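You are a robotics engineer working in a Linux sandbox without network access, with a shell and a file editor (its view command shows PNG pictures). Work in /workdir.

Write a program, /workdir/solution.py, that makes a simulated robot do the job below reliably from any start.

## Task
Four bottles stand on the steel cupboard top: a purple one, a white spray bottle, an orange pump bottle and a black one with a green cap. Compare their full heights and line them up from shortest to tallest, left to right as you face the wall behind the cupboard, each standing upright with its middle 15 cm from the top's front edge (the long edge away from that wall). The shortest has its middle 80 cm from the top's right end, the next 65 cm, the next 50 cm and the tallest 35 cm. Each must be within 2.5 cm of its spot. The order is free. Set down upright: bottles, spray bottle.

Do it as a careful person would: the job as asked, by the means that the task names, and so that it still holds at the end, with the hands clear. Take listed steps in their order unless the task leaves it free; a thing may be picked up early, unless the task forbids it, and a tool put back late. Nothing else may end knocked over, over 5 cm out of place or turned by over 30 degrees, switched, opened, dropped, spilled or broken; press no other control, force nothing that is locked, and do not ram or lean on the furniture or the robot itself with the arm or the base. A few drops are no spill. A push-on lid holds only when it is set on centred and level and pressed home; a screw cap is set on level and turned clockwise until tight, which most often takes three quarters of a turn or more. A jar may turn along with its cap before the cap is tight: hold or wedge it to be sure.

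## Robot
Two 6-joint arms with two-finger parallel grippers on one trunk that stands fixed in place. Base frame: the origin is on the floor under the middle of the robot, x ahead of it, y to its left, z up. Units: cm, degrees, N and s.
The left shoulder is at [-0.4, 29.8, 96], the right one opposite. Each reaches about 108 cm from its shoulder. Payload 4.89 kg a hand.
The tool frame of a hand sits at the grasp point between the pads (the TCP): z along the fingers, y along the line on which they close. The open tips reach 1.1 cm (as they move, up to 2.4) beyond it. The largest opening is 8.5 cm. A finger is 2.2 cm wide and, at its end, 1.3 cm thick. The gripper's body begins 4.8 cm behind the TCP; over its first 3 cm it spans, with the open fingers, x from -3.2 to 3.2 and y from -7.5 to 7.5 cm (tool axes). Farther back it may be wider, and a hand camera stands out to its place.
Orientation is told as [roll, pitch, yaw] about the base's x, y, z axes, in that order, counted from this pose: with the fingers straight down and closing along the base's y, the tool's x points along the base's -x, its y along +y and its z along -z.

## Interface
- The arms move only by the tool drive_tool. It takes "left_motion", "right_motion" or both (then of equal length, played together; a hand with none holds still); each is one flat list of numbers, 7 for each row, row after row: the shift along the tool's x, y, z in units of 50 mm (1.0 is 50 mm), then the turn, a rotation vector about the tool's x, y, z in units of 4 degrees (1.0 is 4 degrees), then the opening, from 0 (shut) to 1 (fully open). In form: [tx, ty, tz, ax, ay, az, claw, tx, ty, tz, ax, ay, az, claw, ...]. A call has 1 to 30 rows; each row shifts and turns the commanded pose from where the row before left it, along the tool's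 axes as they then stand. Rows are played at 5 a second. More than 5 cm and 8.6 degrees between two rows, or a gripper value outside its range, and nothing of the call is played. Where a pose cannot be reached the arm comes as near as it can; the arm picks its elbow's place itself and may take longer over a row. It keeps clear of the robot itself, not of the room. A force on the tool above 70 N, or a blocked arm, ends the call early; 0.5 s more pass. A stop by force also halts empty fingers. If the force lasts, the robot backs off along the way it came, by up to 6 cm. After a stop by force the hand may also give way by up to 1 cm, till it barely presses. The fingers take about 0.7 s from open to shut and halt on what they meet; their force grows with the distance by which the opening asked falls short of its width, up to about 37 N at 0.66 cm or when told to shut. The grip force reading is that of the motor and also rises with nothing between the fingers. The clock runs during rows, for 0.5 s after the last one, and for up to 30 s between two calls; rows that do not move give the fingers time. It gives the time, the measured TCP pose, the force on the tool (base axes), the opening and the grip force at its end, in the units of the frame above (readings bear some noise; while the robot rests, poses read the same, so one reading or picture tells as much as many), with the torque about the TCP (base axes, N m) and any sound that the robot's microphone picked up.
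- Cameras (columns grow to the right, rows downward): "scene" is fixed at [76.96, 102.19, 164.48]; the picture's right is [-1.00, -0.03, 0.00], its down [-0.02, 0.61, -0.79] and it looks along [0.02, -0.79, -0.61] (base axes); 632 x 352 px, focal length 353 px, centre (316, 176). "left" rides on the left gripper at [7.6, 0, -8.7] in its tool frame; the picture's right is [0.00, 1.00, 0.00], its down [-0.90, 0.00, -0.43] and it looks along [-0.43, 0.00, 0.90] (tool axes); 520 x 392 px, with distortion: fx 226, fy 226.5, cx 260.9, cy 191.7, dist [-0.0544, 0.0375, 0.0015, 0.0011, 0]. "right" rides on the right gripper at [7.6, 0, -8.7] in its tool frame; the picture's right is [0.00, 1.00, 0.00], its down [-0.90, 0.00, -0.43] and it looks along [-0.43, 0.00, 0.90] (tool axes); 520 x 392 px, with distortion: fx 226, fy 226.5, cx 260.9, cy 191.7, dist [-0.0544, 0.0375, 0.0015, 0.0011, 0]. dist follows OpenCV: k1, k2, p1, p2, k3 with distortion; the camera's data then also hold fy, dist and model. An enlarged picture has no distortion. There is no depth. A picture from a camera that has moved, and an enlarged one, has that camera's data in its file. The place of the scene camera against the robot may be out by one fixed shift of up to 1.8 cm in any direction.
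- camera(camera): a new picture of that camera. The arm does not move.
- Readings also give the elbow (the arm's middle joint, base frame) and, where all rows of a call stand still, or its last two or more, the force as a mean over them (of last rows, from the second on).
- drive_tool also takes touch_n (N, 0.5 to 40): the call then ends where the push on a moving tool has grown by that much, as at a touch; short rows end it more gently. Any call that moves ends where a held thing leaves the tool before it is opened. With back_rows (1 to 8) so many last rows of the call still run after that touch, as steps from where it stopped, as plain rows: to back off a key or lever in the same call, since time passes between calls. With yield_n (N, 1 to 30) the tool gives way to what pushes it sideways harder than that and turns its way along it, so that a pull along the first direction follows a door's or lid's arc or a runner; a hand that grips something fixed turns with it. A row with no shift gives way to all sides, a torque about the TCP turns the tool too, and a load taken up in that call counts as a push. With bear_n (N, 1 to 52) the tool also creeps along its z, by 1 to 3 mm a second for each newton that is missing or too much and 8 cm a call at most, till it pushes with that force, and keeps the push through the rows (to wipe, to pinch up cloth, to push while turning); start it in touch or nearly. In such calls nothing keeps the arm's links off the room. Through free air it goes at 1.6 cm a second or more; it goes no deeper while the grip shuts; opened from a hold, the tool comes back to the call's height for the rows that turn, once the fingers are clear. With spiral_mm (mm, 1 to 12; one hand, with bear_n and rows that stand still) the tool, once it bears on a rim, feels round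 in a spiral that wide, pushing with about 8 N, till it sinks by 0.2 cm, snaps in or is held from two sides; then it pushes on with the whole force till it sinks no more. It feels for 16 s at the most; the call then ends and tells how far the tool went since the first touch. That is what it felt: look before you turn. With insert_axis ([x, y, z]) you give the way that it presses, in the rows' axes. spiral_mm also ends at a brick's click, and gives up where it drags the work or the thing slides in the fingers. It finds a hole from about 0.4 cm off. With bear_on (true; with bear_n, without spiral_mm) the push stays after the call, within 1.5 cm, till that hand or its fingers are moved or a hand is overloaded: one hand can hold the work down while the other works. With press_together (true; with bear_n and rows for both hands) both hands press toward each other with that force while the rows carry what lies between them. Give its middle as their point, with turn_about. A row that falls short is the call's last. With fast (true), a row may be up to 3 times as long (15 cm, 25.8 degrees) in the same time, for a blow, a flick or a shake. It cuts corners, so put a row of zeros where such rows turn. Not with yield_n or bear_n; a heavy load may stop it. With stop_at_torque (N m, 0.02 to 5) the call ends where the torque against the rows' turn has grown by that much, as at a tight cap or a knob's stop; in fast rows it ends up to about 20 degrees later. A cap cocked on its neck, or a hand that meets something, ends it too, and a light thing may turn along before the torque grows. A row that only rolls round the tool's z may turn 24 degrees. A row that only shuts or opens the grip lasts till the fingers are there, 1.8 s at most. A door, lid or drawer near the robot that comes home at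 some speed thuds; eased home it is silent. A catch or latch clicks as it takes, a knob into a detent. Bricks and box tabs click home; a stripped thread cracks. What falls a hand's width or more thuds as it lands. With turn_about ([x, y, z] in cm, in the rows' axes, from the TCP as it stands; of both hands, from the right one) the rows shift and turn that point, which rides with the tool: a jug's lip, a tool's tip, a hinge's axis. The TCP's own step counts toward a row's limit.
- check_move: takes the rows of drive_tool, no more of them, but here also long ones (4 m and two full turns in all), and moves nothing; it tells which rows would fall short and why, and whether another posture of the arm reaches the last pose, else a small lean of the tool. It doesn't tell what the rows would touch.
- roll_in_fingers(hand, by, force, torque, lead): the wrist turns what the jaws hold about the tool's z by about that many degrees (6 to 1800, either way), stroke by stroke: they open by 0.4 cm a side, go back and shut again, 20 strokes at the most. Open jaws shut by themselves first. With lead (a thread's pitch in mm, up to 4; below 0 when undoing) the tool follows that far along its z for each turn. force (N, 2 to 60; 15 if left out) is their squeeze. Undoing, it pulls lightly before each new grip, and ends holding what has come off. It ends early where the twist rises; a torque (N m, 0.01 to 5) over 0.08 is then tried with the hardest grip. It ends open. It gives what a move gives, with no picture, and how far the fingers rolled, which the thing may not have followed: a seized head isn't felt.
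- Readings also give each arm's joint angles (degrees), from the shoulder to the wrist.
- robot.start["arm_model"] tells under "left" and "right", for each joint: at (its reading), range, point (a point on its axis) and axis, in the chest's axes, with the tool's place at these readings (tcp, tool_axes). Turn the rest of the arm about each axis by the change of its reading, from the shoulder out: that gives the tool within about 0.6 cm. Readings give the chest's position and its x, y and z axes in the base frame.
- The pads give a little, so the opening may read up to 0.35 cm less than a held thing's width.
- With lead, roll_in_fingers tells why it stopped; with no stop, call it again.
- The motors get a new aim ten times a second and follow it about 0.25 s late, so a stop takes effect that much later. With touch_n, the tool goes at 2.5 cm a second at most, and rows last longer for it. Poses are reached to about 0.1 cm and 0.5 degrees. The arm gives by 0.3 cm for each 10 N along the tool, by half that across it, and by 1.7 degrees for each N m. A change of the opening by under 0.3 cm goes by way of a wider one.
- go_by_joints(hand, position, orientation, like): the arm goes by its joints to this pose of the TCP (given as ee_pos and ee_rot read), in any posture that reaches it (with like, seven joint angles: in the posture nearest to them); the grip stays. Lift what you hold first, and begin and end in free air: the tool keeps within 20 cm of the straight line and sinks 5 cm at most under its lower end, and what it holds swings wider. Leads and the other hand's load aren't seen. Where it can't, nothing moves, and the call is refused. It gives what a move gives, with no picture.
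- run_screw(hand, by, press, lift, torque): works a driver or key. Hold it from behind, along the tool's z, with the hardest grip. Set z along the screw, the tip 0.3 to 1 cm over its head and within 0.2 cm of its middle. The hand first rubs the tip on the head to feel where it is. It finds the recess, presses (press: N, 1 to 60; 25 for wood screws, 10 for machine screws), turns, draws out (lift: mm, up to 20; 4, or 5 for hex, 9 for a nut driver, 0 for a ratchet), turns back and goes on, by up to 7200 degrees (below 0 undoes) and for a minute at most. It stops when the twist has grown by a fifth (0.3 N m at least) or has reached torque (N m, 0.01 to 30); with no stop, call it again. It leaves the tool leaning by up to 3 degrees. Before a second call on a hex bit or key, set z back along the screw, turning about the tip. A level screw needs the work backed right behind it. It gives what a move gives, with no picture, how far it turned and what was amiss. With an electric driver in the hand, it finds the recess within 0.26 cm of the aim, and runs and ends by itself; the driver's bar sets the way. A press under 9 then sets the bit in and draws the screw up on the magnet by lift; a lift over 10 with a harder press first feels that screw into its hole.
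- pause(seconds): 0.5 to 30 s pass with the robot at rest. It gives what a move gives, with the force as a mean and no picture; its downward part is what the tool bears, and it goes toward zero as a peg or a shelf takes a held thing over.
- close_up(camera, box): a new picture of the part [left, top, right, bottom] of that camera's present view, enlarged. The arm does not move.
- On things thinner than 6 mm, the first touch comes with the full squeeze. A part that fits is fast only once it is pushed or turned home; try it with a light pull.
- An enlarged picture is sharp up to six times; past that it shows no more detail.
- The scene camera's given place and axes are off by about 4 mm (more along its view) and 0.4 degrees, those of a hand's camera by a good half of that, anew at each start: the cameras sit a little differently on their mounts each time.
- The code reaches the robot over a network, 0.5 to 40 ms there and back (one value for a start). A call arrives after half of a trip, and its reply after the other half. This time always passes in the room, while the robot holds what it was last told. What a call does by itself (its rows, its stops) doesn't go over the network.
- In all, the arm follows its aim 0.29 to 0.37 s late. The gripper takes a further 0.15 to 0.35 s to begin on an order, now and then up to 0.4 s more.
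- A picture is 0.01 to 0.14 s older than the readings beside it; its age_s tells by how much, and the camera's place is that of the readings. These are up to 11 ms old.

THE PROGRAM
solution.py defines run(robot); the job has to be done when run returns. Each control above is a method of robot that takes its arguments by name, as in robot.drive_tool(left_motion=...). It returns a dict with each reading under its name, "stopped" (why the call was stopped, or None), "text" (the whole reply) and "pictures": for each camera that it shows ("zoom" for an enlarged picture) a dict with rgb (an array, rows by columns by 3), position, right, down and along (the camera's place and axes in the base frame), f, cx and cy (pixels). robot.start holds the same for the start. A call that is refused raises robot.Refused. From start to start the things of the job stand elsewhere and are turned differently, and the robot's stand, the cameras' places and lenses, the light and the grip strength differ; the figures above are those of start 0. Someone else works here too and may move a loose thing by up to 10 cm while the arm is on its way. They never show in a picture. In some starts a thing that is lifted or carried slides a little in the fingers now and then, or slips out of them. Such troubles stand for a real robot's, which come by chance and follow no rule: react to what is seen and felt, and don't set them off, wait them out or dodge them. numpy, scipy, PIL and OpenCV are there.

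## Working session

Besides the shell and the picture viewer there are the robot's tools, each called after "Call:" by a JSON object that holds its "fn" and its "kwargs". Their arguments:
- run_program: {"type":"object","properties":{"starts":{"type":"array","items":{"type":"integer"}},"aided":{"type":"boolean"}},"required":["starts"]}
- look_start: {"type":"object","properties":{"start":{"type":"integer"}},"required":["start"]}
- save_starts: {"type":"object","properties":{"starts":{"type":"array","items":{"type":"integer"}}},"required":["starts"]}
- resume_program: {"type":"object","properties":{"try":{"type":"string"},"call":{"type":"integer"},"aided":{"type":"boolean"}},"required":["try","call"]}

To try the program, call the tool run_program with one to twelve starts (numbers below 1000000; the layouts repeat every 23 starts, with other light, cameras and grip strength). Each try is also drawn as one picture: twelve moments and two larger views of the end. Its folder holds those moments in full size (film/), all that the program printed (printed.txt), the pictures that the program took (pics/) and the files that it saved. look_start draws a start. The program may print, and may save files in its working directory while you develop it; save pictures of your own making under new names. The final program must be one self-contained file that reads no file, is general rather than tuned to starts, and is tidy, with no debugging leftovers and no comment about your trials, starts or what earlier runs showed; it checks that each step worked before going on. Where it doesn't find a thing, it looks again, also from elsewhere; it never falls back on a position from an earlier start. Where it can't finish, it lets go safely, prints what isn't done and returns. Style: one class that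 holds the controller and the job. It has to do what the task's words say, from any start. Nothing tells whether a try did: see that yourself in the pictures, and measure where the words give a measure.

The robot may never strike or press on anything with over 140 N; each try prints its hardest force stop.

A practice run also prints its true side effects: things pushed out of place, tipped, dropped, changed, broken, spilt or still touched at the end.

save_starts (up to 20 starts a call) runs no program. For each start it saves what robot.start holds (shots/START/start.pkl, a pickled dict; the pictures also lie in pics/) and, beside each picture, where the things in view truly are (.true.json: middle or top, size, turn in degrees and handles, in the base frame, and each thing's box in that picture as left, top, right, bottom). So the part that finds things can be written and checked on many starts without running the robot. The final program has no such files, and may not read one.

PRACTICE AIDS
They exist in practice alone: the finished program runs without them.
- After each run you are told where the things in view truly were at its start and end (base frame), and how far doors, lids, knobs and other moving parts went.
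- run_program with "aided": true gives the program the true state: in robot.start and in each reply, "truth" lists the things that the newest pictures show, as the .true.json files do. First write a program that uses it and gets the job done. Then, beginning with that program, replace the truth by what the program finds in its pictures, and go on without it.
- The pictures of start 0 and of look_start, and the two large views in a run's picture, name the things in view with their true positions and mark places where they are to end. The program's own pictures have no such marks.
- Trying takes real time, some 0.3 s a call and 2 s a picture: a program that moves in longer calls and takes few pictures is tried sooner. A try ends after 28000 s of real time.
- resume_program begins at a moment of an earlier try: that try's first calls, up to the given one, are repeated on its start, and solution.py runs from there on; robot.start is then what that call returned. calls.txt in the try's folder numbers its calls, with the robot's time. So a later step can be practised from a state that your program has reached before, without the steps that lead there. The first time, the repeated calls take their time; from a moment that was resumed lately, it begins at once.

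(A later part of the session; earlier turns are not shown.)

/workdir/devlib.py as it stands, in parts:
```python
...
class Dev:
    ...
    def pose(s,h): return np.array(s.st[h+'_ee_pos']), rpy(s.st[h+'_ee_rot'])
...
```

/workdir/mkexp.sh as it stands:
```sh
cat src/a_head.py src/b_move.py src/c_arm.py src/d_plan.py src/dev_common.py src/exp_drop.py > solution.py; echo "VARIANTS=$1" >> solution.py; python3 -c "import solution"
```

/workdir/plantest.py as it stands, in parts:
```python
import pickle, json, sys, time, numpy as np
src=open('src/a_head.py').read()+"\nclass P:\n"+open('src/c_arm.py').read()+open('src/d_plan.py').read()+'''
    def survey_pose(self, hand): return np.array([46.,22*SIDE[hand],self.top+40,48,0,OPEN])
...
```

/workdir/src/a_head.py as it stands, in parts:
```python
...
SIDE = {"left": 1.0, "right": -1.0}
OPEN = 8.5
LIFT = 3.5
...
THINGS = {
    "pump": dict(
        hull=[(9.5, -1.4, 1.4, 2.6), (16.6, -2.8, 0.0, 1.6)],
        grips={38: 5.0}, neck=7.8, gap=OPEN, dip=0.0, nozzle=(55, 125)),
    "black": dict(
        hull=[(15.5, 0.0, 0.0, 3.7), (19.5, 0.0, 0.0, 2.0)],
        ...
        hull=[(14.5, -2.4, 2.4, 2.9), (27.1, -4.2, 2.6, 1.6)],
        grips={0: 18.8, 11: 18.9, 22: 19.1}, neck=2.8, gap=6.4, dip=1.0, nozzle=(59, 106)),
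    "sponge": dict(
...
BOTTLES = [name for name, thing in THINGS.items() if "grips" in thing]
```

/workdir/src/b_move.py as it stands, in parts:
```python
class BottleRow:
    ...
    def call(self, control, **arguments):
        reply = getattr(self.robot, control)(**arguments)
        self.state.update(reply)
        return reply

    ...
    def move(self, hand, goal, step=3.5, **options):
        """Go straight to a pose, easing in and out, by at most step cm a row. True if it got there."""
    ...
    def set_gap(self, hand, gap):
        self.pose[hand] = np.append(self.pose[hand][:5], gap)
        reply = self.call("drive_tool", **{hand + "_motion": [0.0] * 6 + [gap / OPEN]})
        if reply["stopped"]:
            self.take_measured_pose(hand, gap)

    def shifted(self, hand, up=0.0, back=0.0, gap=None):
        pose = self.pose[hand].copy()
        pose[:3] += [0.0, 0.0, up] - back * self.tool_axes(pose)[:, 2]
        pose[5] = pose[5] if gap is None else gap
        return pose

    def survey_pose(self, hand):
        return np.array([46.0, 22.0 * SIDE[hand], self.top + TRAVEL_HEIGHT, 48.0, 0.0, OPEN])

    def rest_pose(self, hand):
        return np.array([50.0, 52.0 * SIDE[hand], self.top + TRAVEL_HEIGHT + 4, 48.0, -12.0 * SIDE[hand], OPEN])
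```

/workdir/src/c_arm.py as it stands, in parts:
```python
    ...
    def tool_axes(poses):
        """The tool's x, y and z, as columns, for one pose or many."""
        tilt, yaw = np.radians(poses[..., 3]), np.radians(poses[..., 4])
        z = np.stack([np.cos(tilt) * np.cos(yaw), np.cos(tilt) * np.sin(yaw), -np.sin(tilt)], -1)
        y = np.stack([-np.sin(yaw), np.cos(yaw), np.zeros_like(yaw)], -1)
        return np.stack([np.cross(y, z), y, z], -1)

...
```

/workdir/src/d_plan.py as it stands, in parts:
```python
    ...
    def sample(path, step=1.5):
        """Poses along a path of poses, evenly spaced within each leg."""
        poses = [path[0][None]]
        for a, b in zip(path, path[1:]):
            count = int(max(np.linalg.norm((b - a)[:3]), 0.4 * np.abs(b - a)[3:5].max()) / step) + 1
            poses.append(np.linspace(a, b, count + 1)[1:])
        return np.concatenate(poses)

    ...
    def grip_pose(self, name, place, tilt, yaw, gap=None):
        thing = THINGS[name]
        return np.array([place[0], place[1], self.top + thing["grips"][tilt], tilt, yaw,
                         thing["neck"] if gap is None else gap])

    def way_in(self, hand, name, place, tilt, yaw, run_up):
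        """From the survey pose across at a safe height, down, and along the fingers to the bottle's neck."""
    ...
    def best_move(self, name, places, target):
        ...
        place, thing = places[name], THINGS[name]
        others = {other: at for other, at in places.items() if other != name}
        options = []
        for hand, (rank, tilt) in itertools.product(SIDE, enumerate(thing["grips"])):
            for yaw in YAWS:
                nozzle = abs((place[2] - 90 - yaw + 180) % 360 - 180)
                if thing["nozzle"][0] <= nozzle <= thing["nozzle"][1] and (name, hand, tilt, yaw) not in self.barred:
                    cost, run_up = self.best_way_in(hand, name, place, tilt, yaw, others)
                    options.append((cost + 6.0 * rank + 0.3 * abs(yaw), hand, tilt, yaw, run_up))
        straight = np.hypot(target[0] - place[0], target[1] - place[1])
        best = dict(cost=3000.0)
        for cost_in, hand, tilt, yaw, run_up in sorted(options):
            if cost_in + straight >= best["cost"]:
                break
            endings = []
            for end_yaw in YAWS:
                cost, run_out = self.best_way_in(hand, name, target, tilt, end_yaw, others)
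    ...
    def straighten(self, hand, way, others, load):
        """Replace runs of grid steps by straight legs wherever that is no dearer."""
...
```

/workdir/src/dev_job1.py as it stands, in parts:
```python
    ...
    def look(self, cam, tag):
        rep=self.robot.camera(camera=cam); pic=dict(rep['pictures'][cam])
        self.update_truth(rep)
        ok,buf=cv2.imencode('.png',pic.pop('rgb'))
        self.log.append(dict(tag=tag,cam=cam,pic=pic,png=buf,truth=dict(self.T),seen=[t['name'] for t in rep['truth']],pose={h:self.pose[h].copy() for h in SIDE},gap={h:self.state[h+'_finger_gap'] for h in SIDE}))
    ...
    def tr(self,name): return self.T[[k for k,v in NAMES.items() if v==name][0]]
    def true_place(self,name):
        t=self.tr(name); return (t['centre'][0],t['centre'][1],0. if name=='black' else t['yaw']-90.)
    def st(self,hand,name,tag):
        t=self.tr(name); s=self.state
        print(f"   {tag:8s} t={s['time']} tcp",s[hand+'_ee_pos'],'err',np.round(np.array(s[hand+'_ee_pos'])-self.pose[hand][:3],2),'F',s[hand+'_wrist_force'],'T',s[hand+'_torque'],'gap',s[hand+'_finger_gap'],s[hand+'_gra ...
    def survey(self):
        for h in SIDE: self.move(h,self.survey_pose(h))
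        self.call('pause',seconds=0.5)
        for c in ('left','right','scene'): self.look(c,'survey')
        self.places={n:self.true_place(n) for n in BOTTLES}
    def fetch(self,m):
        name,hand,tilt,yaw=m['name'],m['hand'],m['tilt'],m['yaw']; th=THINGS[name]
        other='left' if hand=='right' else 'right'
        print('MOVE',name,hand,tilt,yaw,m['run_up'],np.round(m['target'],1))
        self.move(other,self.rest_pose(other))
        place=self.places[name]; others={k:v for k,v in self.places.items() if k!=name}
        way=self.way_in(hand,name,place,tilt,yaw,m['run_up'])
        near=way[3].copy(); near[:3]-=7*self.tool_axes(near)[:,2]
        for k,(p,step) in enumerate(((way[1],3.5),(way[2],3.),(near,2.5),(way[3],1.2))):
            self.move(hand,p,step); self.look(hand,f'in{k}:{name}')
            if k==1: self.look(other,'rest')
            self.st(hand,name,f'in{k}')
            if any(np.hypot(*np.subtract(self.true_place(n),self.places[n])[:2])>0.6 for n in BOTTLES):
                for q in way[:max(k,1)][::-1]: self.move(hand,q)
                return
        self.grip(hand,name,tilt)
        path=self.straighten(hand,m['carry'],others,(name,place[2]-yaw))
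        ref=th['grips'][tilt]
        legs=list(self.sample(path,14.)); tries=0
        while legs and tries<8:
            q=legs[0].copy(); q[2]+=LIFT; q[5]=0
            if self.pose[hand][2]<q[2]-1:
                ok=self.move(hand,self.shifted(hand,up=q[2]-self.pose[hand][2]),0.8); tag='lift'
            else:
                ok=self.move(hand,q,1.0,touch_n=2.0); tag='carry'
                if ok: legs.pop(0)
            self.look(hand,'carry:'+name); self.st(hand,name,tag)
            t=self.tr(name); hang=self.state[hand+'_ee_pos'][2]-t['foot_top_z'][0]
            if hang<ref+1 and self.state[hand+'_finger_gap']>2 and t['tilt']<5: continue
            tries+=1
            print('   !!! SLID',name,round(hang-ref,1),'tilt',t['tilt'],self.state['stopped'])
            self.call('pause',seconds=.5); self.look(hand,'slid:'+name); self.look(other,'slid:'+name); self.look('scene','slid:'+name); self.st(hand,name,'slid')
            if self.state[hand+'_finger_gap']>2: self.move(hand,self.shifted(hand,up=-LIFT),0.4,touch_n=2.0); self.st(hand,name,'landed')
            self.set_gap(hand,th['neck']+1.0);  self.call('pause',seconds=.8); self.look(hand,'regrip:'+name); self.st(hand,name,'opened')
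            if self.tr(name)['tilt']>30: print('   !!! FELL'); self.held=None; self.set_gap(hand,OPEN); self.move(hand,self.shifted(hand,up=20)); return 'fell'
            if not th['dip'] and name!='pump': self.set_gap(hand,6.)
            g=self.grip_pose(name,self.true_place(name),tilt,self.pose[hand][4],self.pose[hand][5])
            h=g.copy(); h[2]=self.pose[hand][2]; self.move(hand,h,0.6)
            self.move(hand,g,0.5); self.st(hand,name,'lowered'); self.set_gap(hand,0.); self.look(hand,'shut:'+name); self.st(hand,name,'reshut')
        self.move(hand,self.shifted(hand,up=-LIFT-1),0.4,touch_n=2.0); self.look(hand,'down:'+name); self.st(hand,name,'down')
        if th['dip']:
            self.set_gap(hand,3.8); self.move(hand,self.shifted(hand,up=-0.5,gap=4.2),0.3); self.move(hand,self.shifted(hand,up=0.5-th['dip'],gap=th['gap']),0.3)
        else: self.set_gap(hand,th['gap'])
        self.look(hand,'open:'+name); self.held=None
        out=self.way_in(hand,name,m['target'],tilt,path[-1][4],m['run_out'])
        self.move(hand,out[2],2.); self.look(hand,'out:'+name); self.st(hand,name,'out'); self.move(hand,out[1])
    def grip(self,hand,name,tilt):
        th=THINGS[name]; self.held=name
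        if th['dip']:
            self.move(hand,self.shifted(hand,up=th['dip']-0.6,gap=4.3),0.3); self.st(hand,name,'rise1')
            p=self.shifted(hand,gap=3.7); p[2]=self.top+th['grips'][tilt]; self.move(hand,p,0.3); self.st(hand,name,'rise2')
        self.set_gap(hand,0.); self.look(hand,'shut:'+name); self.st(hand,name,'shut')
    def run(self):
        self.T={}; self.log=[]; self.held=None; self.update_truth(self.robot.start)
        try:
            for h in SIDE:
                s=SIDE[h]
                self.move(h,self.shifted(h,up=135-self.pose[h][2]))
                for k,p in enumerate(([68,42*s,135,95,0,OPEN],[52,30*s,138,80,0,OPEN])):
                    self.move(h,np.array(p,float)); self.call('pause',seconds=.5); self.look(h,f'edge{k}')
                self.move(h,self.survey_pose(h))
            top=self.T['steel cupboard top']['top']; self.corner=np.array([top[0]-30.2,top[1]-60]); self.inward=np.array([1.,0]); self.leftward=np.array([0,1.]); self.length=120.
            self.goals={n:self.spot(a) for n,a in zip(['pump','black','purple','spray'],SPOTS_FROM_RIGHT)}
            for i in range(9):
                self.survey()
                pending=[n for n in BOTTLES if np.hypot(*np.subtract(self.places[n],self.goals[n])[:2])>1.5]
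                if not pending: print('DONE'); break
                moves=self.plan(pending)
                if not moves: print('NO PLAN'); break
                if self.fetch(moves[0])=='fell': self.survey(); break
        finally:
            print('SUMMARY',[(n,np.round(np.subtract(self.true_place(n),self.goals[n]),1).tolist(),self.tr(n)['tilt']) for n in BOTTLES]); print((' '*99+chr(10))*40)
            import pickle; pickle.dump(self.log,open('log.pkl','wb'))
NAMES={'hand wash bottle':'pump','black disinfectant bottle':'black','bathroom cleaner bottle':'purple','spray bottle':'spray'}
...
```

View /workdir/runs/010_start2/film.png

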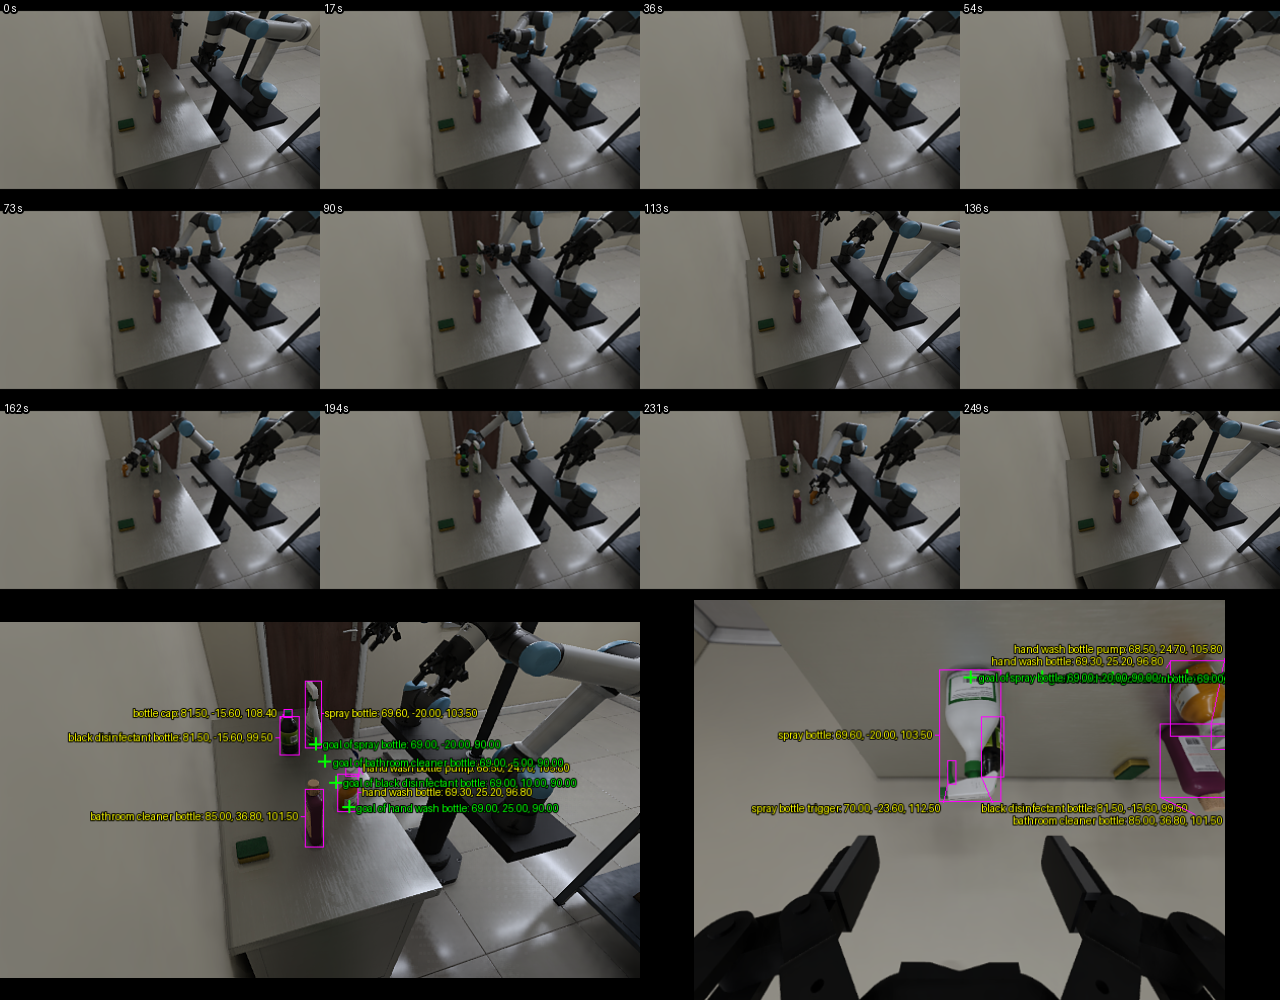

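```bash
cd /workdir; python3 - <<'EOF'
s=open('src/a_head.py').read()
s=s.replace("grips={0: 18.8, 11: 18.9, 22: 19.1}, neck=2.8, gap=6.4, dip=1.0","grips={3: 18.8, 12: 18.9, 22: 19.1}, neck=2.8, gap=6.4, dip=1.1")
open('src/a_head.py','w').write(s)
s=open('src/b_move.py').read()
s=s.replace("-12.0 * SIDE[hand]","-28.0 * SIDE[hand]")
open('src/b_move.py','w').write(s)
s=open('src/d_plan.py').read()
s=s.replace("cost + 6.0 * rank +","cost + (30.0 if thing[\"dip\"] else 6.0) * rank +")
open('src/d_plan.py','w').write(s)
s=open('src/dev_job1.py').read()
a=s.index("    def fetch(self,m):"); b=s.index("    def grip(self,hand,name,tilt):")
new='''    def fetch(self,m):
        name,hand,tilt,yaw=m['name'],m['hand'],m['tilt'],m['yaw']; th=THINGS[name]
        other='left' if hand=='right' else 'right'
        print('MOVE',name,hand,tilt,yaw,m['run_up'],np.round(m['target'],1))
        self.move(other,self.rest_pose(other))
        place=self.places[name]; others={k:v for k,v in self.places.items() if k!=name}
        way=self.way_in(hand,name,place,tilt,yaw,m['run_up'])
        def back(d):
            p=way[3].copy(); p[:3]-=d*self.tool_axes(p)[:,2]; return p
        for k,(p,step) in enumerate(((way[1],3.5),(way[2],3.),(back(min(12,m['run_up'])),2.5),(back(5.5),2.),(way[3],1.2))):
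            self.move(hand,p,step); self.look(hand,f'in{k}:{name}')
            if k in (1,4): self.look(other,'rest')
            self.st(hand,name,f'in{k}')
            if any(np.hypot(*np.subtract(self.true_place(n),self.places[n])[:2])>0.6 for n in BOTTLES):
                for q in way[:min(max(k,1),3)][::-1]: self.move(hand,q)
                return
        self.grip(hand,name,tilt)
        path=self.straighten(hand,m['carry'],others,(name,place[2]-yaw))
        ref=th['grips'][tilt]
        legs=list(self.sample(path,14.)); tries=0
        while legs and tries<8:
            q=legs[0].copy(); q[2]+=LIFT; q[5]=0
            if self.pose[hand][2]<q[2]-1:
                ok=self.move(hand,self.shifted(hand,up=q[2]-self.pose[hand][2]),0.8); tag='lift'
                if len(legs)>1 and tries==0: legs.pop(0)
            else:
                ok=self.move(hand,q,1.0,touch_n=2.0); tag='carry'
                if ok: legs.pop(0)
            self.look(hand,'carry:'+name); self.st(hand,name,tag)
            if len(legs)%3==1: self.look(other,'restcarry:'+name)
            t=self.tr(name); hang=self.state[hand+'_ee_pos'][2]-t['foot_top_z'][0]
            if hang<ref+1 and self.state[hand+'_finger_gap']>2 and t['tilt']<6: continue
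            tries+=1
            print('   !!! SLID',name,round(hang-ref,1),'tilt',t['tilt'],self.state['stopped'])
            self.call('pause',seconds=1.); self.look(hand,'slid:'+name); self.look(other,'slid:'+name); self.st(hand,name,'slid')
            if self.state[hand+'_finger_gap']>2 and self.tr(name)['foot_top_z'][0]>90.2: self.move(hand,self.shifted(hand,up=-LIFT),0.4,touch_n=2.0); self.look(hand,'landed:'+name); self.st(hand,name,'landed')
            self.set_gap(hand,3.9 if th['dip'] else th['gap']);  self.call('pause',seconds=.8); self.look(hand,'regrip:'+name); self.st(hand,name,'opened')
            if self.tr(name)['tilt']>30: print('   !!! FELL'); self.held=None; self.set_gap(hand,OPEN); self.move(hand,self.shifted(hand,up=20)); self.move(hand,self.survey_pose(hand)); return 'fell'
            if th['dip']:
                self.move(hand,self.shifted(hand,up=90+ref-self.pose[hand][2]),0.4); self.call('pause',seconds=.8); self.look(hand,'low:'+name); self.look(other,'low:'+name); self.st(hand,name,'lowered')
            g=self.grip_pose(name,self.true_place(name),tilt,self.pose[hand][4],self.pose[hand][5])
            h=g.copy(); h[2]=self.pose[hand][2]; self.move(hand,h,0.6)
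            self.move(hand,g,0.5); self.set_gap(hand,0.); self.look(hand,'shut:'+name); self.st(hand,name,'reshut')
        self.move(hand,self.shifted(hand,up=-LIFT-1),0.4,touch_n=2.0); self.look(hand,'down:'+name); self.st(hand,name,'down')
        if th['dip']:
            self.set_gap(hand,3.8); self.move(hand,self.shifted(hand,up=-0.5,gap=4.2),0.3); self.move(hand,self.shifted(hand,up=0.5-th['dip'],gap=th['gap']),0.3)
        else: self.set_gap(hand,th['gap'])
        self.look(hand,'open:'+name); self.held=None
        out=self.way_in(hand,name,m['target'],tilt,path[-1][4],m['run_out'])
        self.move(hand,out[2],2.); self.look(hand,'out:'+name); self.st(hand,name,'out'); self.move(hand,out[1]); self.move(hand,out[0])
'''
s=s[:a]+new+s[b:]
s=s.replace("[68,42*s,135,95,0,OPEN]","[66,40*s,135,94,0,OPEN]").replace("for c in ('left','right','scene'): self.look(c,'survey')","for c in ('left','right'): self.look(c,'survey')")
s=s.replace("        self.places={n:self.true_place(n) for n in BOTTLES}\n","        if any(k not in self.T for k in NAMES): self.look('scene','survey')\n        self.places={n:self.true_place(n) for n in BOTTLES}\n")
open('src/dev_job2.py','w').write(s)
EOF
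cat src/a_head.py src/b_move.py src/c_arm.py src/d_plan.py src/dev_job2.py > solution.py; python3 -c "import solution"
```

```text
(no output)
```

Call:
{"fn": "run_program", "kwargs": {"starts": [16,2,3,5,6,7,8,11,12,13,14,15], "aided": true}}

```text
start 16: the program ran to its end; ended at 332 s after 235 calls; force stops 0; side effects: none; picture: runs/011_start16/film.png
truly, at the start (base frame, cm): hand wash bottle middle [81.8, -22.0, 96.8], turned 90.0 degrees; steel cupboard top top [89.2, 0.0, 90.0], turned -90.0 degrees; black disinfectant bottle middle [98.8, -8.2, 99.5], turned -66.0 degrees; bathroom cleaner bottle middle [103.0, 36.2, 101.5], turned 90.0 degrees; spray bottle middle [96.1, 30.0, 103.5], turned 90.0 degrees
truly, at the end (base frame, cm): hand wash bottle middle [74.0, 20.1, 96.8], turned 90.0 degrees; steel cupboard top top [89.2, 0.0, 90.0], turned -90.0 degrees; black disinfectant bottle middle [73.9, 5.0, 99.5], turned -66.0 degrees; bathroom cleaner bottle middle [74.0, -9.9, 101.5], turned 90.0 degrees; spray bottle middle [74.0, -25.2, 103.5], turned 89.0 degrees; spray bottle trigger middle [73.9, -28.8, 112.5], turned to -0.0 degrees (shut 0.0, open 20.0); bottle cap middle [74.0, -9.9, 111.6], turned 90.0 degrees; hand wash bottle pump middle [74.0, 19.1, 105.8], slid to -0.0 (shut 0.0, open 1.3); bottle cap middle [73.9, 5.0, 108.4], turned -66.0 degrees
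truly, parts that move: spray bottle trigger turns from 0 (shut) to 20 (open) degrees: -0 at the start, -0 to -0 on the way, -0 at the end; hand wash bottle pump slides from 0 (shut) to 13 (open) mm: -0 at the start, -0 to -0 on the way, -0 at the end; left steel cupboard sliding door slides from 0 (shut) to 440 (open) mm: 0 at the start, 0 to 0 on the way, 0 at the end

start 2: the program ran to its end; ended at 298 s after 201 calls; force stops 0; side effects: none; picture: runs/011_start2/film.png
truly, at the start (base frame, cm): hand wash bottle middle [101.6, -19.6, 96.8], turned 90.0 degrees; steel cupboard top top [84.2, 5.0, 90.0], turned -90.0 degrees; black disinfectant bottle middle [81.5, -15.6, 99.5], turned 72.0 degrees; bathroom cleaner bottle middle [85.0, 36.8, 101.5], turned 90.0 degrees; spray bottle middle [89.0, 8.4, 103.5], turned 90.0 degrees; bottle cap middle [81.5, -15.6, 108.4], turned 72.0 degrees; bottle cap middle [85.0, 36.8, 111.6], turned 90.0 degrees
truly, at the end (base frame, cm): hand wash bottle middle [69.0, 25.1, 96.8], turned 90.0 degrees; steel cupboard top top [84.2, 5.0, 90.0], turned -90.0 degrees; black disinfectant bottle middle [69.1, 10.0, 99.5], turned 73.0 degrees; bathroom cleaner bottle middle [68.7, -4.7, 101.5], turned 94.0 degrees; spray bottle middle [68.9, -20.2, 103.5], turned 89.0 degrees; spray bottle trigger middle [68.9, -23.8, 112.5], turned to -0.0 degrees (shut 0.0, open 20.0); hand wash bottle pump middle [69.0, 24.1, 105.8], slid to -0.0 (shut 0.0, open 1.3); bottle cap middle [69.1, 10.0, 108.4], turned 73.0 degrees; bottle cap middle [68.7, -4.7, 111.6], turned 94.0 degrees
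truly, parts that move: hand wash bottle pump slides from 0 (shut) to 13 (open) mm: -0 at the start, -0 to -0 on the way, -0 at the end; spray bottle trigger turns from 0 (shut) to 20 (open) degrees: -0 at the start, -0 to -0 on the way, -0 at the end; left steel cupboard sliding door slides from 0 (shut) to 440 (open) mm: 0 at the start, 0 to 0 on the way, 0 at the end

start 3: the program ran to its end; ended at 322 s after 226 calls; force stops 0; side effects: spray tipped; picture: runs/011_start3/film.png
truly, at the start (base frame, cm): hand wash bottle middle [88.3, -20.0, 96.8], turned 90.0 degrees; steel cupboard top top [84.2, 0.0, 90.0], turned -90.0 degrees; black disinfectant bottle middle [71.4, -29.0, 99.5], turned -64.0 degrees; bathroom cleaner bottle middle [85.8, 0.1, 101.5], turned 90.0 degrees; spray bottle middle [103.6, -4.5, 103.5], turned 90.0 degrees; bottle cap middle [71.4, -29.0, 108.4], turned -64.0 degrees
truly, at the end (base frame, cm): hand wash bottle middle [69.0, 20.0, 96.8], turned 92.0 degrees; steel cupboard top top [84.2, 0.0, 90.0], turned -90.0 degrees; black disinfectant bottle middle [69.0, 5.1, 99.5], turned -66.0 degrees; bathroom cleaner bottle middle [68.9, -47.9, 101.5], turned 89.0 degrees; spray bottle middle [105.2, -3.4, 102.0], turned 97.0 degrees; hand wash bottle pump middle [69.0, 19.1, 105.8], slid to -0.0 (shut 0.0, open 1.3); bottle cap middle [69.0, 5.1, 108.4], turned -66.0 degrees; bottle cap middle [68.9, -47.9, 111.6], turned 89.0 degrees
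truly, parts that move: hand wash bottle pump slides from 0 (shut) to 13 (open) mm: -0 at the start, -0 to -0 on the way, -0 at the end; spray bottle trigger turns from 0 (shut) to 20 (open) degrees: -0 at the start, -0 to -0 on the way, -0 at the end; left steel cupboard sliding door slides from 0 (shut) to 440 (open) mm: 0 at the start, 0 to 0 on the way, 0 at the end

start 5: the program ran to its end; ended at 301 s after 212 calls; force stops 0; side effects: none; picture: runs/011_start5/film.png
truly, at the start (base frame, cm): hand wash bottle middle [66.8, -21.3, 96.8], turned 90.0 degrees; steel cupboard top top [84.2, 5.0, 90.0], turned -90.0 degrees; black disinfectant bottle middle [95.6, -31.7, 99.5], turned 62.0 degrees; bathroom cleaner bottle middle [80.2, 29.0, 101.5], turned 90.0 degrees; spray bottle middle [82.5, -17.4, 103.5], turned 90.0 degrees; hand wash bottle pump middle [66.8, -22.3, 105.8], slid to -0.0 (shut 0.0, open 1.3); bottle cap middle [80.2, 29.0, 111.6], turned 90.0 degrees
truly, at the end (base frame, cm): hand wash bottle middle [69.0, 25.0, 96.8], turned 90.0 degrees; steel cupboard top top [84.2, 5.0, 90.0], turned -90.0 degrees; black disinfectant bottle middle [68.6, 10.1, 99.5], turned 60.0 degrees; bathroom cleaner bottle middle [69.2, -5.0, 101.5], turned 90.0 degrees; spray bottle middle [69.1, -20.0, 103.5], turned 93.0 degrees; spray bottle trigger middle [69.3, -23.6, 112.5], turned to -0.0 degrees (shut 0.0, open 20.0); bottle cap middle [68.6, 10.1, 108.4], turned 60.0 degrees; hand wash bottle pump middle [69.0, 24.0, 105.8], slid to -0.0 (shut 0.0, open 1.3); bottle cap middle [69.2, -5.0, 111.6], turned 90.0 degrees
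truly, parts that move: hand wash bottle pump slides from 0 (shut) to 13 (open) mm: -0 at the start, -0 to -0 on the way, -0 at the end; spray bottle trigger turns from 0 (shut) to 20 (open) degrees: -0 at the start, -0 to -0 on the way, -0 at the end; right steel cupboard sliding door slides from 0 (shut) to 440 (open) mm: 0 at the start, 0 to 0 on the way, 0 at the end; left steel cupboard sliding door slides from 0 (shut) to 440 (open) mm: 0 at the start, 0 to 0 on the way, 0 at the end

start 6: the program ran to its end; ended at 260 s after 173 calls; force stops 0; side effects: none; picture: runs/011_start6/film.png
truly, at the start (base frame, cm): hand wash bottle middle [74.9, -3.1, 96.8], turned 90.0 degrees; steel cupboard top top [84.2, 5.0, 90.0], turned -90.0 degrees; black disinfectant bottle middle [76.0, -45.3, 99.5], turned 150.0 degrees; bathroom cleaner bottle middle [77.9, 25.4, 101.5], turned 90.0 degrees; spray bottle middle [78.0, -16.4, 103.5], turned 90.0 degrees; bottle cap middle [77.9, 25.4, 111.6], turned 90.0 degrees; hand wash bottle pump middle [74.9, -4.1, 105.8], slid to -0.0 (shut 0.0, open 1.3); bottle cap middle [76.0, -45.3, 108.4], turned 150.0 degrees
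truly, at the end (base frame, cm): hand wash bottle middle [68.9, 25.0, 96.8], turned 90.0 degrees; steel cupboard top top [84.2, 5.0, 90.0], turned -90.0 degrees; black disinfectant bottle middle [68.9, 10.1, 99.5], turned 150.0 degrees; bathroom cleaner bottle middle [69.0, -5.0, 101.5], turned 90.0 degrees; spray bottle middle [68.9, -20.0, 103.5], turned 90.0 degrees; spray bottle trigger middle [68.9, -23.7, 112.5], turned to -0.0 degrees (shut 0.0, open 20.0); hand wash bottle pump middle [68.9, 24.0, 105.8], slid to -0.0 (shut 0.0, open 1.3); bottle cap middle [68.9, 10.1, 108.4], turned 150.0 degrees; bottle cap middle [69.0, -5.0, 111.6], turned 90.0 degrees
truly, parts that move: hand wash bottle pump slides from 0 (shut) to 13 (open) mm: -0 at the start, -0 to -0 on the way, -0 at the end; spray bottle trigger turns from 0 (shut) to 20 (open) degrees: -0 at the start, -0 to -0 on the way, -0 at the end; left steel cupboard sliding door slides from 0 (shut) to 440 (open) mm: 0 at the start, 0 to 0 on the way, 0 at the end

start 7: the program ran to its end; ended at 380 s after 226 calls; force stops 0; side effects: none; picture: runs/011_start7/film.png
truly, at the start (base frame, cm): hand wash bottle middle [82.3, 2.5, 96.8], turned 90.0 degrees; steel cupboard top top [84.2, 10.0, 90.0], turned -90.0 degrees; black disinfectant bottle middle [73.9, -12.0, 99.5], turned -99.0 degrees; bathroom cleaner bottle middle [108.7, 51.0, 101.5], turned 90.0 degrees; spray bottle middle [107.9, 18.5, 103.5], turned 90.0 degrees; bottle cap middle [73.9, -12.0, 108.4], turned -99.0 degrees; hand wash bottle pump middle [82.3, 1.5, 105.8], slid to -0.0 (shut 0.0, open 1.3)
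truly, at the end (base frame, cm): hand wash bottle middle [69.0, 30.0, 96.8], turned 89.0 degrees; steel cupboard top top [84.2, 10.0, 90.0], turned -90.0 degrees; black disinfectant bottle middle [69.2, 15.1, 99.5], turned -100.0 degrees; bathroom cleaner bottle middle [69.0, 0.2, 101.5], turned 90.0 degrees; spray bottle middle [69.2, -15.1, 103.5], turned 100.0 degrees; spray bottle trigger middle [69.9, -18.7, 112.5], turned to -0.0 degrees (shut 0.0, open 20.0); bottle cap middle [69.2, 15.1, 108.4], turned -100.0 degrees; hand wash bottle pump middle [69.0, 29.0, 105.8], slid to -0.0 (shut 0.0, open 1.3); bottle cap middle [69.0, 0.2, 111.6], turned 90.0 degrees
truly, parts that move: hand wash bottle pump slides from 0 (shut) to 13 (open) mm: -0 at the start, -0 to -0 on the way, -0 at the end; spray bottle trigger turns from 0 (shut) to 20 (open) degrees: -0 at the start, -0 to -0 on the way, -0 at the end; left steel cupboard sliding door slides from 0 (shut) to 440 (open) mm: 0 at the start, 0 to 0 on the way, 0 at the end

start 8: the program ran to its end; ended at 287 s after 185 calls; force stops 0; side effects: none; picture: runs/011_start8/film.png
truly, at the start (base frame, cm): hand wash bottle middle [74.8, 0.2, 96.8], turned 90.0 degrees; steel cupboard top top [84.2, 0.0, 90.0], turned -90.0 degrees; black disinfectant bottle middle [81.0, -23.6, 99.5], turned 60.0 degrees; bathroom cleaner bottle middle [85.2, 55.8, 101.5], turned 90.0 degrees; spray bottle middle [99.3, 33.8, 103.5], turned 90.0 degrees; hand wash bottle pump middle [74.8, -0.8, 105.8], slid to -0.0 (shut 0.0, open 1.3); bottle cap middle [85.2, 55.8, 111.6], turned 90.0 degrees; bottle cap middle [81.0, -23.6, 108.4], turned 60.0 degrees; spray bottle trigger middle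 [99.3, 30.2, 112.5], turned to -0.0 degrees (shut 0.0, open 20.0)
truly, at the end (base frame, cm): hand wash bottle middle [69.0, 20.0, 96.8], turned 89.0 degrees; steel cupboard top top [84.2, 0.0, 90.0], turned -90.0 degrees; black disinfectant bottle middle [69.1, 4.9, 99.5], turned 60.0 degrees; bathroom cleaner bottle middle [68.9, -10.1, 101.5], turned 89.0 degrees; spray bottle middle [69.0, -25.0, 103.5], turned 90.0 degrees; spray bottle trigger middle [69.0, -28.6, 112.5], turned to -0.0 degrees (shut 0.0, open 20.0); bottle cap middle [68.9, -10.1, 111.6], turned 89.0 degrees; hand wash bottle pump middle [69.0, 19.0, 105.8], slid to -0.0 (shut 0.0, open 1.3); bottle cap middle [69.1, 4.9, 108.4], turned 60.0 degrees
truly, parts that move: hand wash bottle pump slides from 0 (shut) to 13 (open) mm: -0 at the start, -0 to -0 on the way, -0 at the end; spray bottle trigger turns from 0 (shut) to 20 (open) degrees: -0 at the start, -0 to -0 on the way, -0 at the end; left steel cupboard sliding door slides from 0 (shut) to 440 (open) mm: 0 at the start, 0 to 0 on the way, 0 at the end

start 11: the program ran to its end; ended at 290 s after 185 calls; force stops 0; side effects: none; picture: runs/011_start11/film.png
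truly, at the start (base frame, cm): hand wash bottle middle [104.0, -11.4, 96.8], turned 90.0 degrees; steel cupboard top top [84.2, 5.0, 90.0], turned -90.0 degrees; black disinfectant bottle middle [79.1, -49.1, 99.5], turned 180.0 degrees; bathroom cleaner bottle middle [79.4, 35.3, 101.5], turned 90.0 degrees; spray bottle middle [92.8, 3.9, 103.5], turned 90.0 degrees; bottle cap middle [79.1, -49.1, 108.4], turned 180.0 degrees; bottle cap middle [79.4, 35.3, 111.6], turned 90.0 degrees
truly, at the end (base frame, cm): hand wash bottle middle [68.9, 25.0, 96.8], turned 90.0 degrees; steel cupboard top top [84.2, 5.0, 90.0], turned -90.0 degrees; black disinfectant bottle middle [68.9, 10.0, 99.5], turned -180.0 degrees; bathroom cleaner bottle middle [69.0, -5.1, 101.5], turned 90.0 degrees; spray bottle middle [69.0, -19.9, 103.5], turned 90.0 degrees; spray bottle trigger middle [69.0, -23.6, 112.5], turned to -0.0 degrees (shut 0.0, open 20.0); hand wash bottle pump middle [68.9, 24.0, 105.8], slid to -0.0 (shut 0.0, open 1.3); bottle cap middle [68.9, 10.0, 108.4], turned -180.0 degrees; bottle cap middle [69.0, -5.1, 111.6], turned 90.0 degrees
truly, parts that move: spray bottle trigger turns from 0 (shut) to 20 (open) degrees: -0 at the start, -0 to -0 on the way, -0 at the end; hand wash bottle pump slides from 0 (shut) to 13 (open) mm: -0 at the start, -0 to -0 on the way, -0 at the end; left steel cupboard sliding door slides from 0 (shut) to 440 (open) mm: 0 at the start, 0 to 0 on the way, 0 at the end

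start 12: the program ran to its end; ended at 288 s after 188 calls; force stops 0; side effects: none; picture: runs/011_start12/film.png
truly, at the start (base frame, cm): hand wash bottle middle [90.8, -1.6, 96.8], turned 90.0 degrees; steel cupboard top top [84.2, 0.0, 90.0], turned -90.0 degrees; black disinfectant bottle middle [73.5, -37.3, 99.5], turned -114.0 degrees; bathroom cleaner bottle middle [76.6, 32.0, 101.5], turned 90.0 degrees; spray bottle middle [103.1, 16.7, 103.5], turned 90.0 degrees; bottle cap middle [76.6, 32.0, 111.6], turned 90.0 degrees; bottle cap middle [73.5, -37.3, 108.4], turned -114.0 degrees
truly, at the end (base frame, cm): hand wash bottle middle [69.1, 20.1, 96.8], turned 90.0 degrees; steel cupboard top top [84.2, 0.0, 90.0], turned -90.0 degrees; black disinfectant bottle middle [68.9, 5.1, 99.5], turned -114.0 degrees; bathroom cleaner bottle middle [69.1, -10.1, 101.5], turned 90.0 degrees; spray bottle middle [69.2, -25.0, 103.5], turned 90.0 degrees; spray bottle trigger middle [69.2, -28.7, 112.5], turned to -0.0 degrees (shut 0.0, open 20.0); bottle cap middle [69.1, -10.1, 111.6], turned 90.0 degrees; hand wash bottle pump middle [69.1, 19.1, 105.8], slid to -0.0 (shut 0.0, open 1.3); bottle cap middle [68.9, 5.1, 108.4], turned -114.0 degrees
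truly, parts that move: spray bottle trigger turns from 0 (shut) to 20 (open) degrees: -0 at the start, -0 to -0 on the way, -0 at the end; hand wash bottle pump slides from 0 (shut) to 13 (open) mm: -0 at the start, -0 to -0 on the way, -0 at the end; left steel cupboard sliding door slides from 0 (shut) to 440 (open) mm: 0 at the start, 0 to 0 on the way, 0 at the end

start 13: the program ran to its end; ended at 295 s after 189 calls; force stops 0; side effects: none; picture: runs/011_start13/film.png
truly, at the start (base frame, cm): hand wash bottle middle [80.8, 10.7, 96.8], turned 90.0 degrees; steel cupboard top top [84.2, 0.0, 90.0], turned -90.0 degrees; black disinfectant bottle middle [96.3, -37.4, 99.5], turned -168.0 degrees; bathroom cleaner bottle middle [100.8, 10.3, 101.5], turned 90.0 degrees; spray bottle middle [103.3, 27.7, 103.5], turned 90.0 degrees
truly, at the end (base frame, cm): hand wash bottle middle [69.2, 20.1, 96.8], turned 90.0 degrees; steel cupboard top top [84.2, 0.0, 90.0], turned -90.0 degrees; black disinfectant bottle middle [69.0, 5.0, 99.5], turned -168.0 degrees; bathroom cleaner bottle middle [68.8, -10.0, 101.5], turned 90.0 degrees; spray bottle middle [69.1, -24.8, 103.5], turned 89.0 degrees; spray bottle trigger middle [69.1, -28.5, 112.5], turned to -0.0 degrees (shut 0.0, open 20.0); bottle cap middle [68.8, -10.0, 111.6], turned 90.0 degrees; hand wash bottle pump middle [69.2, 19.1, 105.8], slid to -0.0 (shut 0.0, open 1.3); bottle cap middle [69.0, 5.0, 108.4], turned -168.0 degrees
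truly, parts that move: hand wash bottle pump slides from 0 (shut) to 13 (open) mm: -0 at the start, -0 to -0 on the way, -0 at the end; spray bottle trigger turns from 0 (shut) to 20 (open) degrees: -0 at the start, -0 to -0 on the way, -0 at the end; left steel cupboard sliding door slides from 0 (shut) to 440 (open) mm: 0 at the start, 0 to 0 on the way, 0 at the end

start 14: the program ran to its end; ended at 329 s after 225 calls; force stops 0; side effects: none; picture: runs/011_start14/film.png
truly, at the start (base frame, cm): hand wash bottle middle [90.3, -38.5, 96.8], turned 90.0 degrees; steel cupboard top top [84.2, 10.0, 90.0], turned -90.0 degrees; black disinfectant bottle middle [71.8, -44.0, 99.5], turned -91.0 degrees; bathroom cleaner bottle middle [99.1, 14.5, 101.5], turned 90.0 degrees; spray bottle middle [99.2, -8.0, 103.5], turned 90.0 degrees; bottle cap middle [71.8, -44.0, 108.4], turned -91.0 degrees
truly, at the end (base frame, cm): hand wash bottle middle [68.1, 29.8, 96.8], turned 99.0 degrees; steel cupboard top top [84.2, 10.0, 90.0], turned -90.0 degrees; black disinfectant bottle middle [68.8, 14.9, 99.5], turned -95.0 degrees; bathroom cleaner bottle middle [69.1, 0.0, 101.5], turned 90.0 degrees; spray bottle middle [69.0, -15.0, 103.5], turned 90.0 degrees; spray bottle trigger middle [69.0, -18.6, 112.5], turned to -0.0 degrees (shut 0.0, open 20.0); bottle cap middle [68.8, 14.9, 108.4], turned -95.0 degrees; hand wash bottle pump middle [68.3, 28.8, 105.8], slid to -0.0 (shut 0.0, open 1.3); bottle cap middle [69.1, 0.0, 111.6], turned 90.0 degrees
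truly, parts that move: hand wash bottle pump slides from 0 (shut) to 13 (open) mm: -0 at the start, -0 to -0 on the way, -0 at the end; spray bottle trigger turns from 0 (shut) to 20 (open) degrees: -0 at the start, -0 to -0 on the way, -0 at the end; left steel cupboard sliding door slides from 0 (shut) to 440 (open) mm: 0 at the start, 0 to 0 on the way, 0 at the end

start 15: the program ran to its end; ended at 286 s after 187 calls; force stops 0; side effects: none; picture: runs/011_start15/film.png
truly, at the start (base frame, cm): hand wash bottle middle [91.1, -24.4, 96.8], turned 90.0 degrees; steel cupboard top top [89.2, 10.0, 90.0], turned -90.0 degrees; black disinfectant bottle middle [101.5, -7.9, 99.5], turned -83.0 degrees; bathroom cleaner bottle middle [105.0, 35.2, 101.5], turned 90.0 degrees; spray bottle middle [83.4, -9.0, 103.5], turned 90.0 degrees
truly, at the end (base frame, cm): hand wash bottle middle [74.1, 29.9, 96.8], turned 90.0 degrees; steel cupboard top top [89.2, 10.0, 90.0], turned -90.0 degrees; black disinfectant bottle middle [73.9, 14.9, 99.5], turned -83.0 degrees; bathroom cleaner bottle middle [73.9, 0.0, 101.5], turned 90.0 degrees; spray bottle middle [74.0, -15.0, 103.5], turned 90.0 degrees; spray bottle trigger middle [74.0, -18.7, 112.5], turned to -0.0 degrees (shut 0.0, open 20.0); bottle cap middle [73.9, 14.9, 108.4], turned -83.0 degrees; hand wash bottle pump middle [74.1, 28.9, 105.8], slid to -0.0 (shut 0.0, open 1.3); bottle cap middle [73.9, 0.0, 111.6], turned 90.0 degrees
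truly, parts that move: spray bottle trigger turns from 0 (shut) to 20 (open) degrees: -0 at the start, -0 to -0 on the way, -0 at the end; hand wash bottle pump slides from 0 (shut) to 13 (open) mm: -0 at the start, -0 to -0 on the way, -0 at the end; left steel cupboard sliding door slides from 0 (shut) to 440 (open) mm: 0 at the start, 0 to 0 on the way, 0 at the end
```

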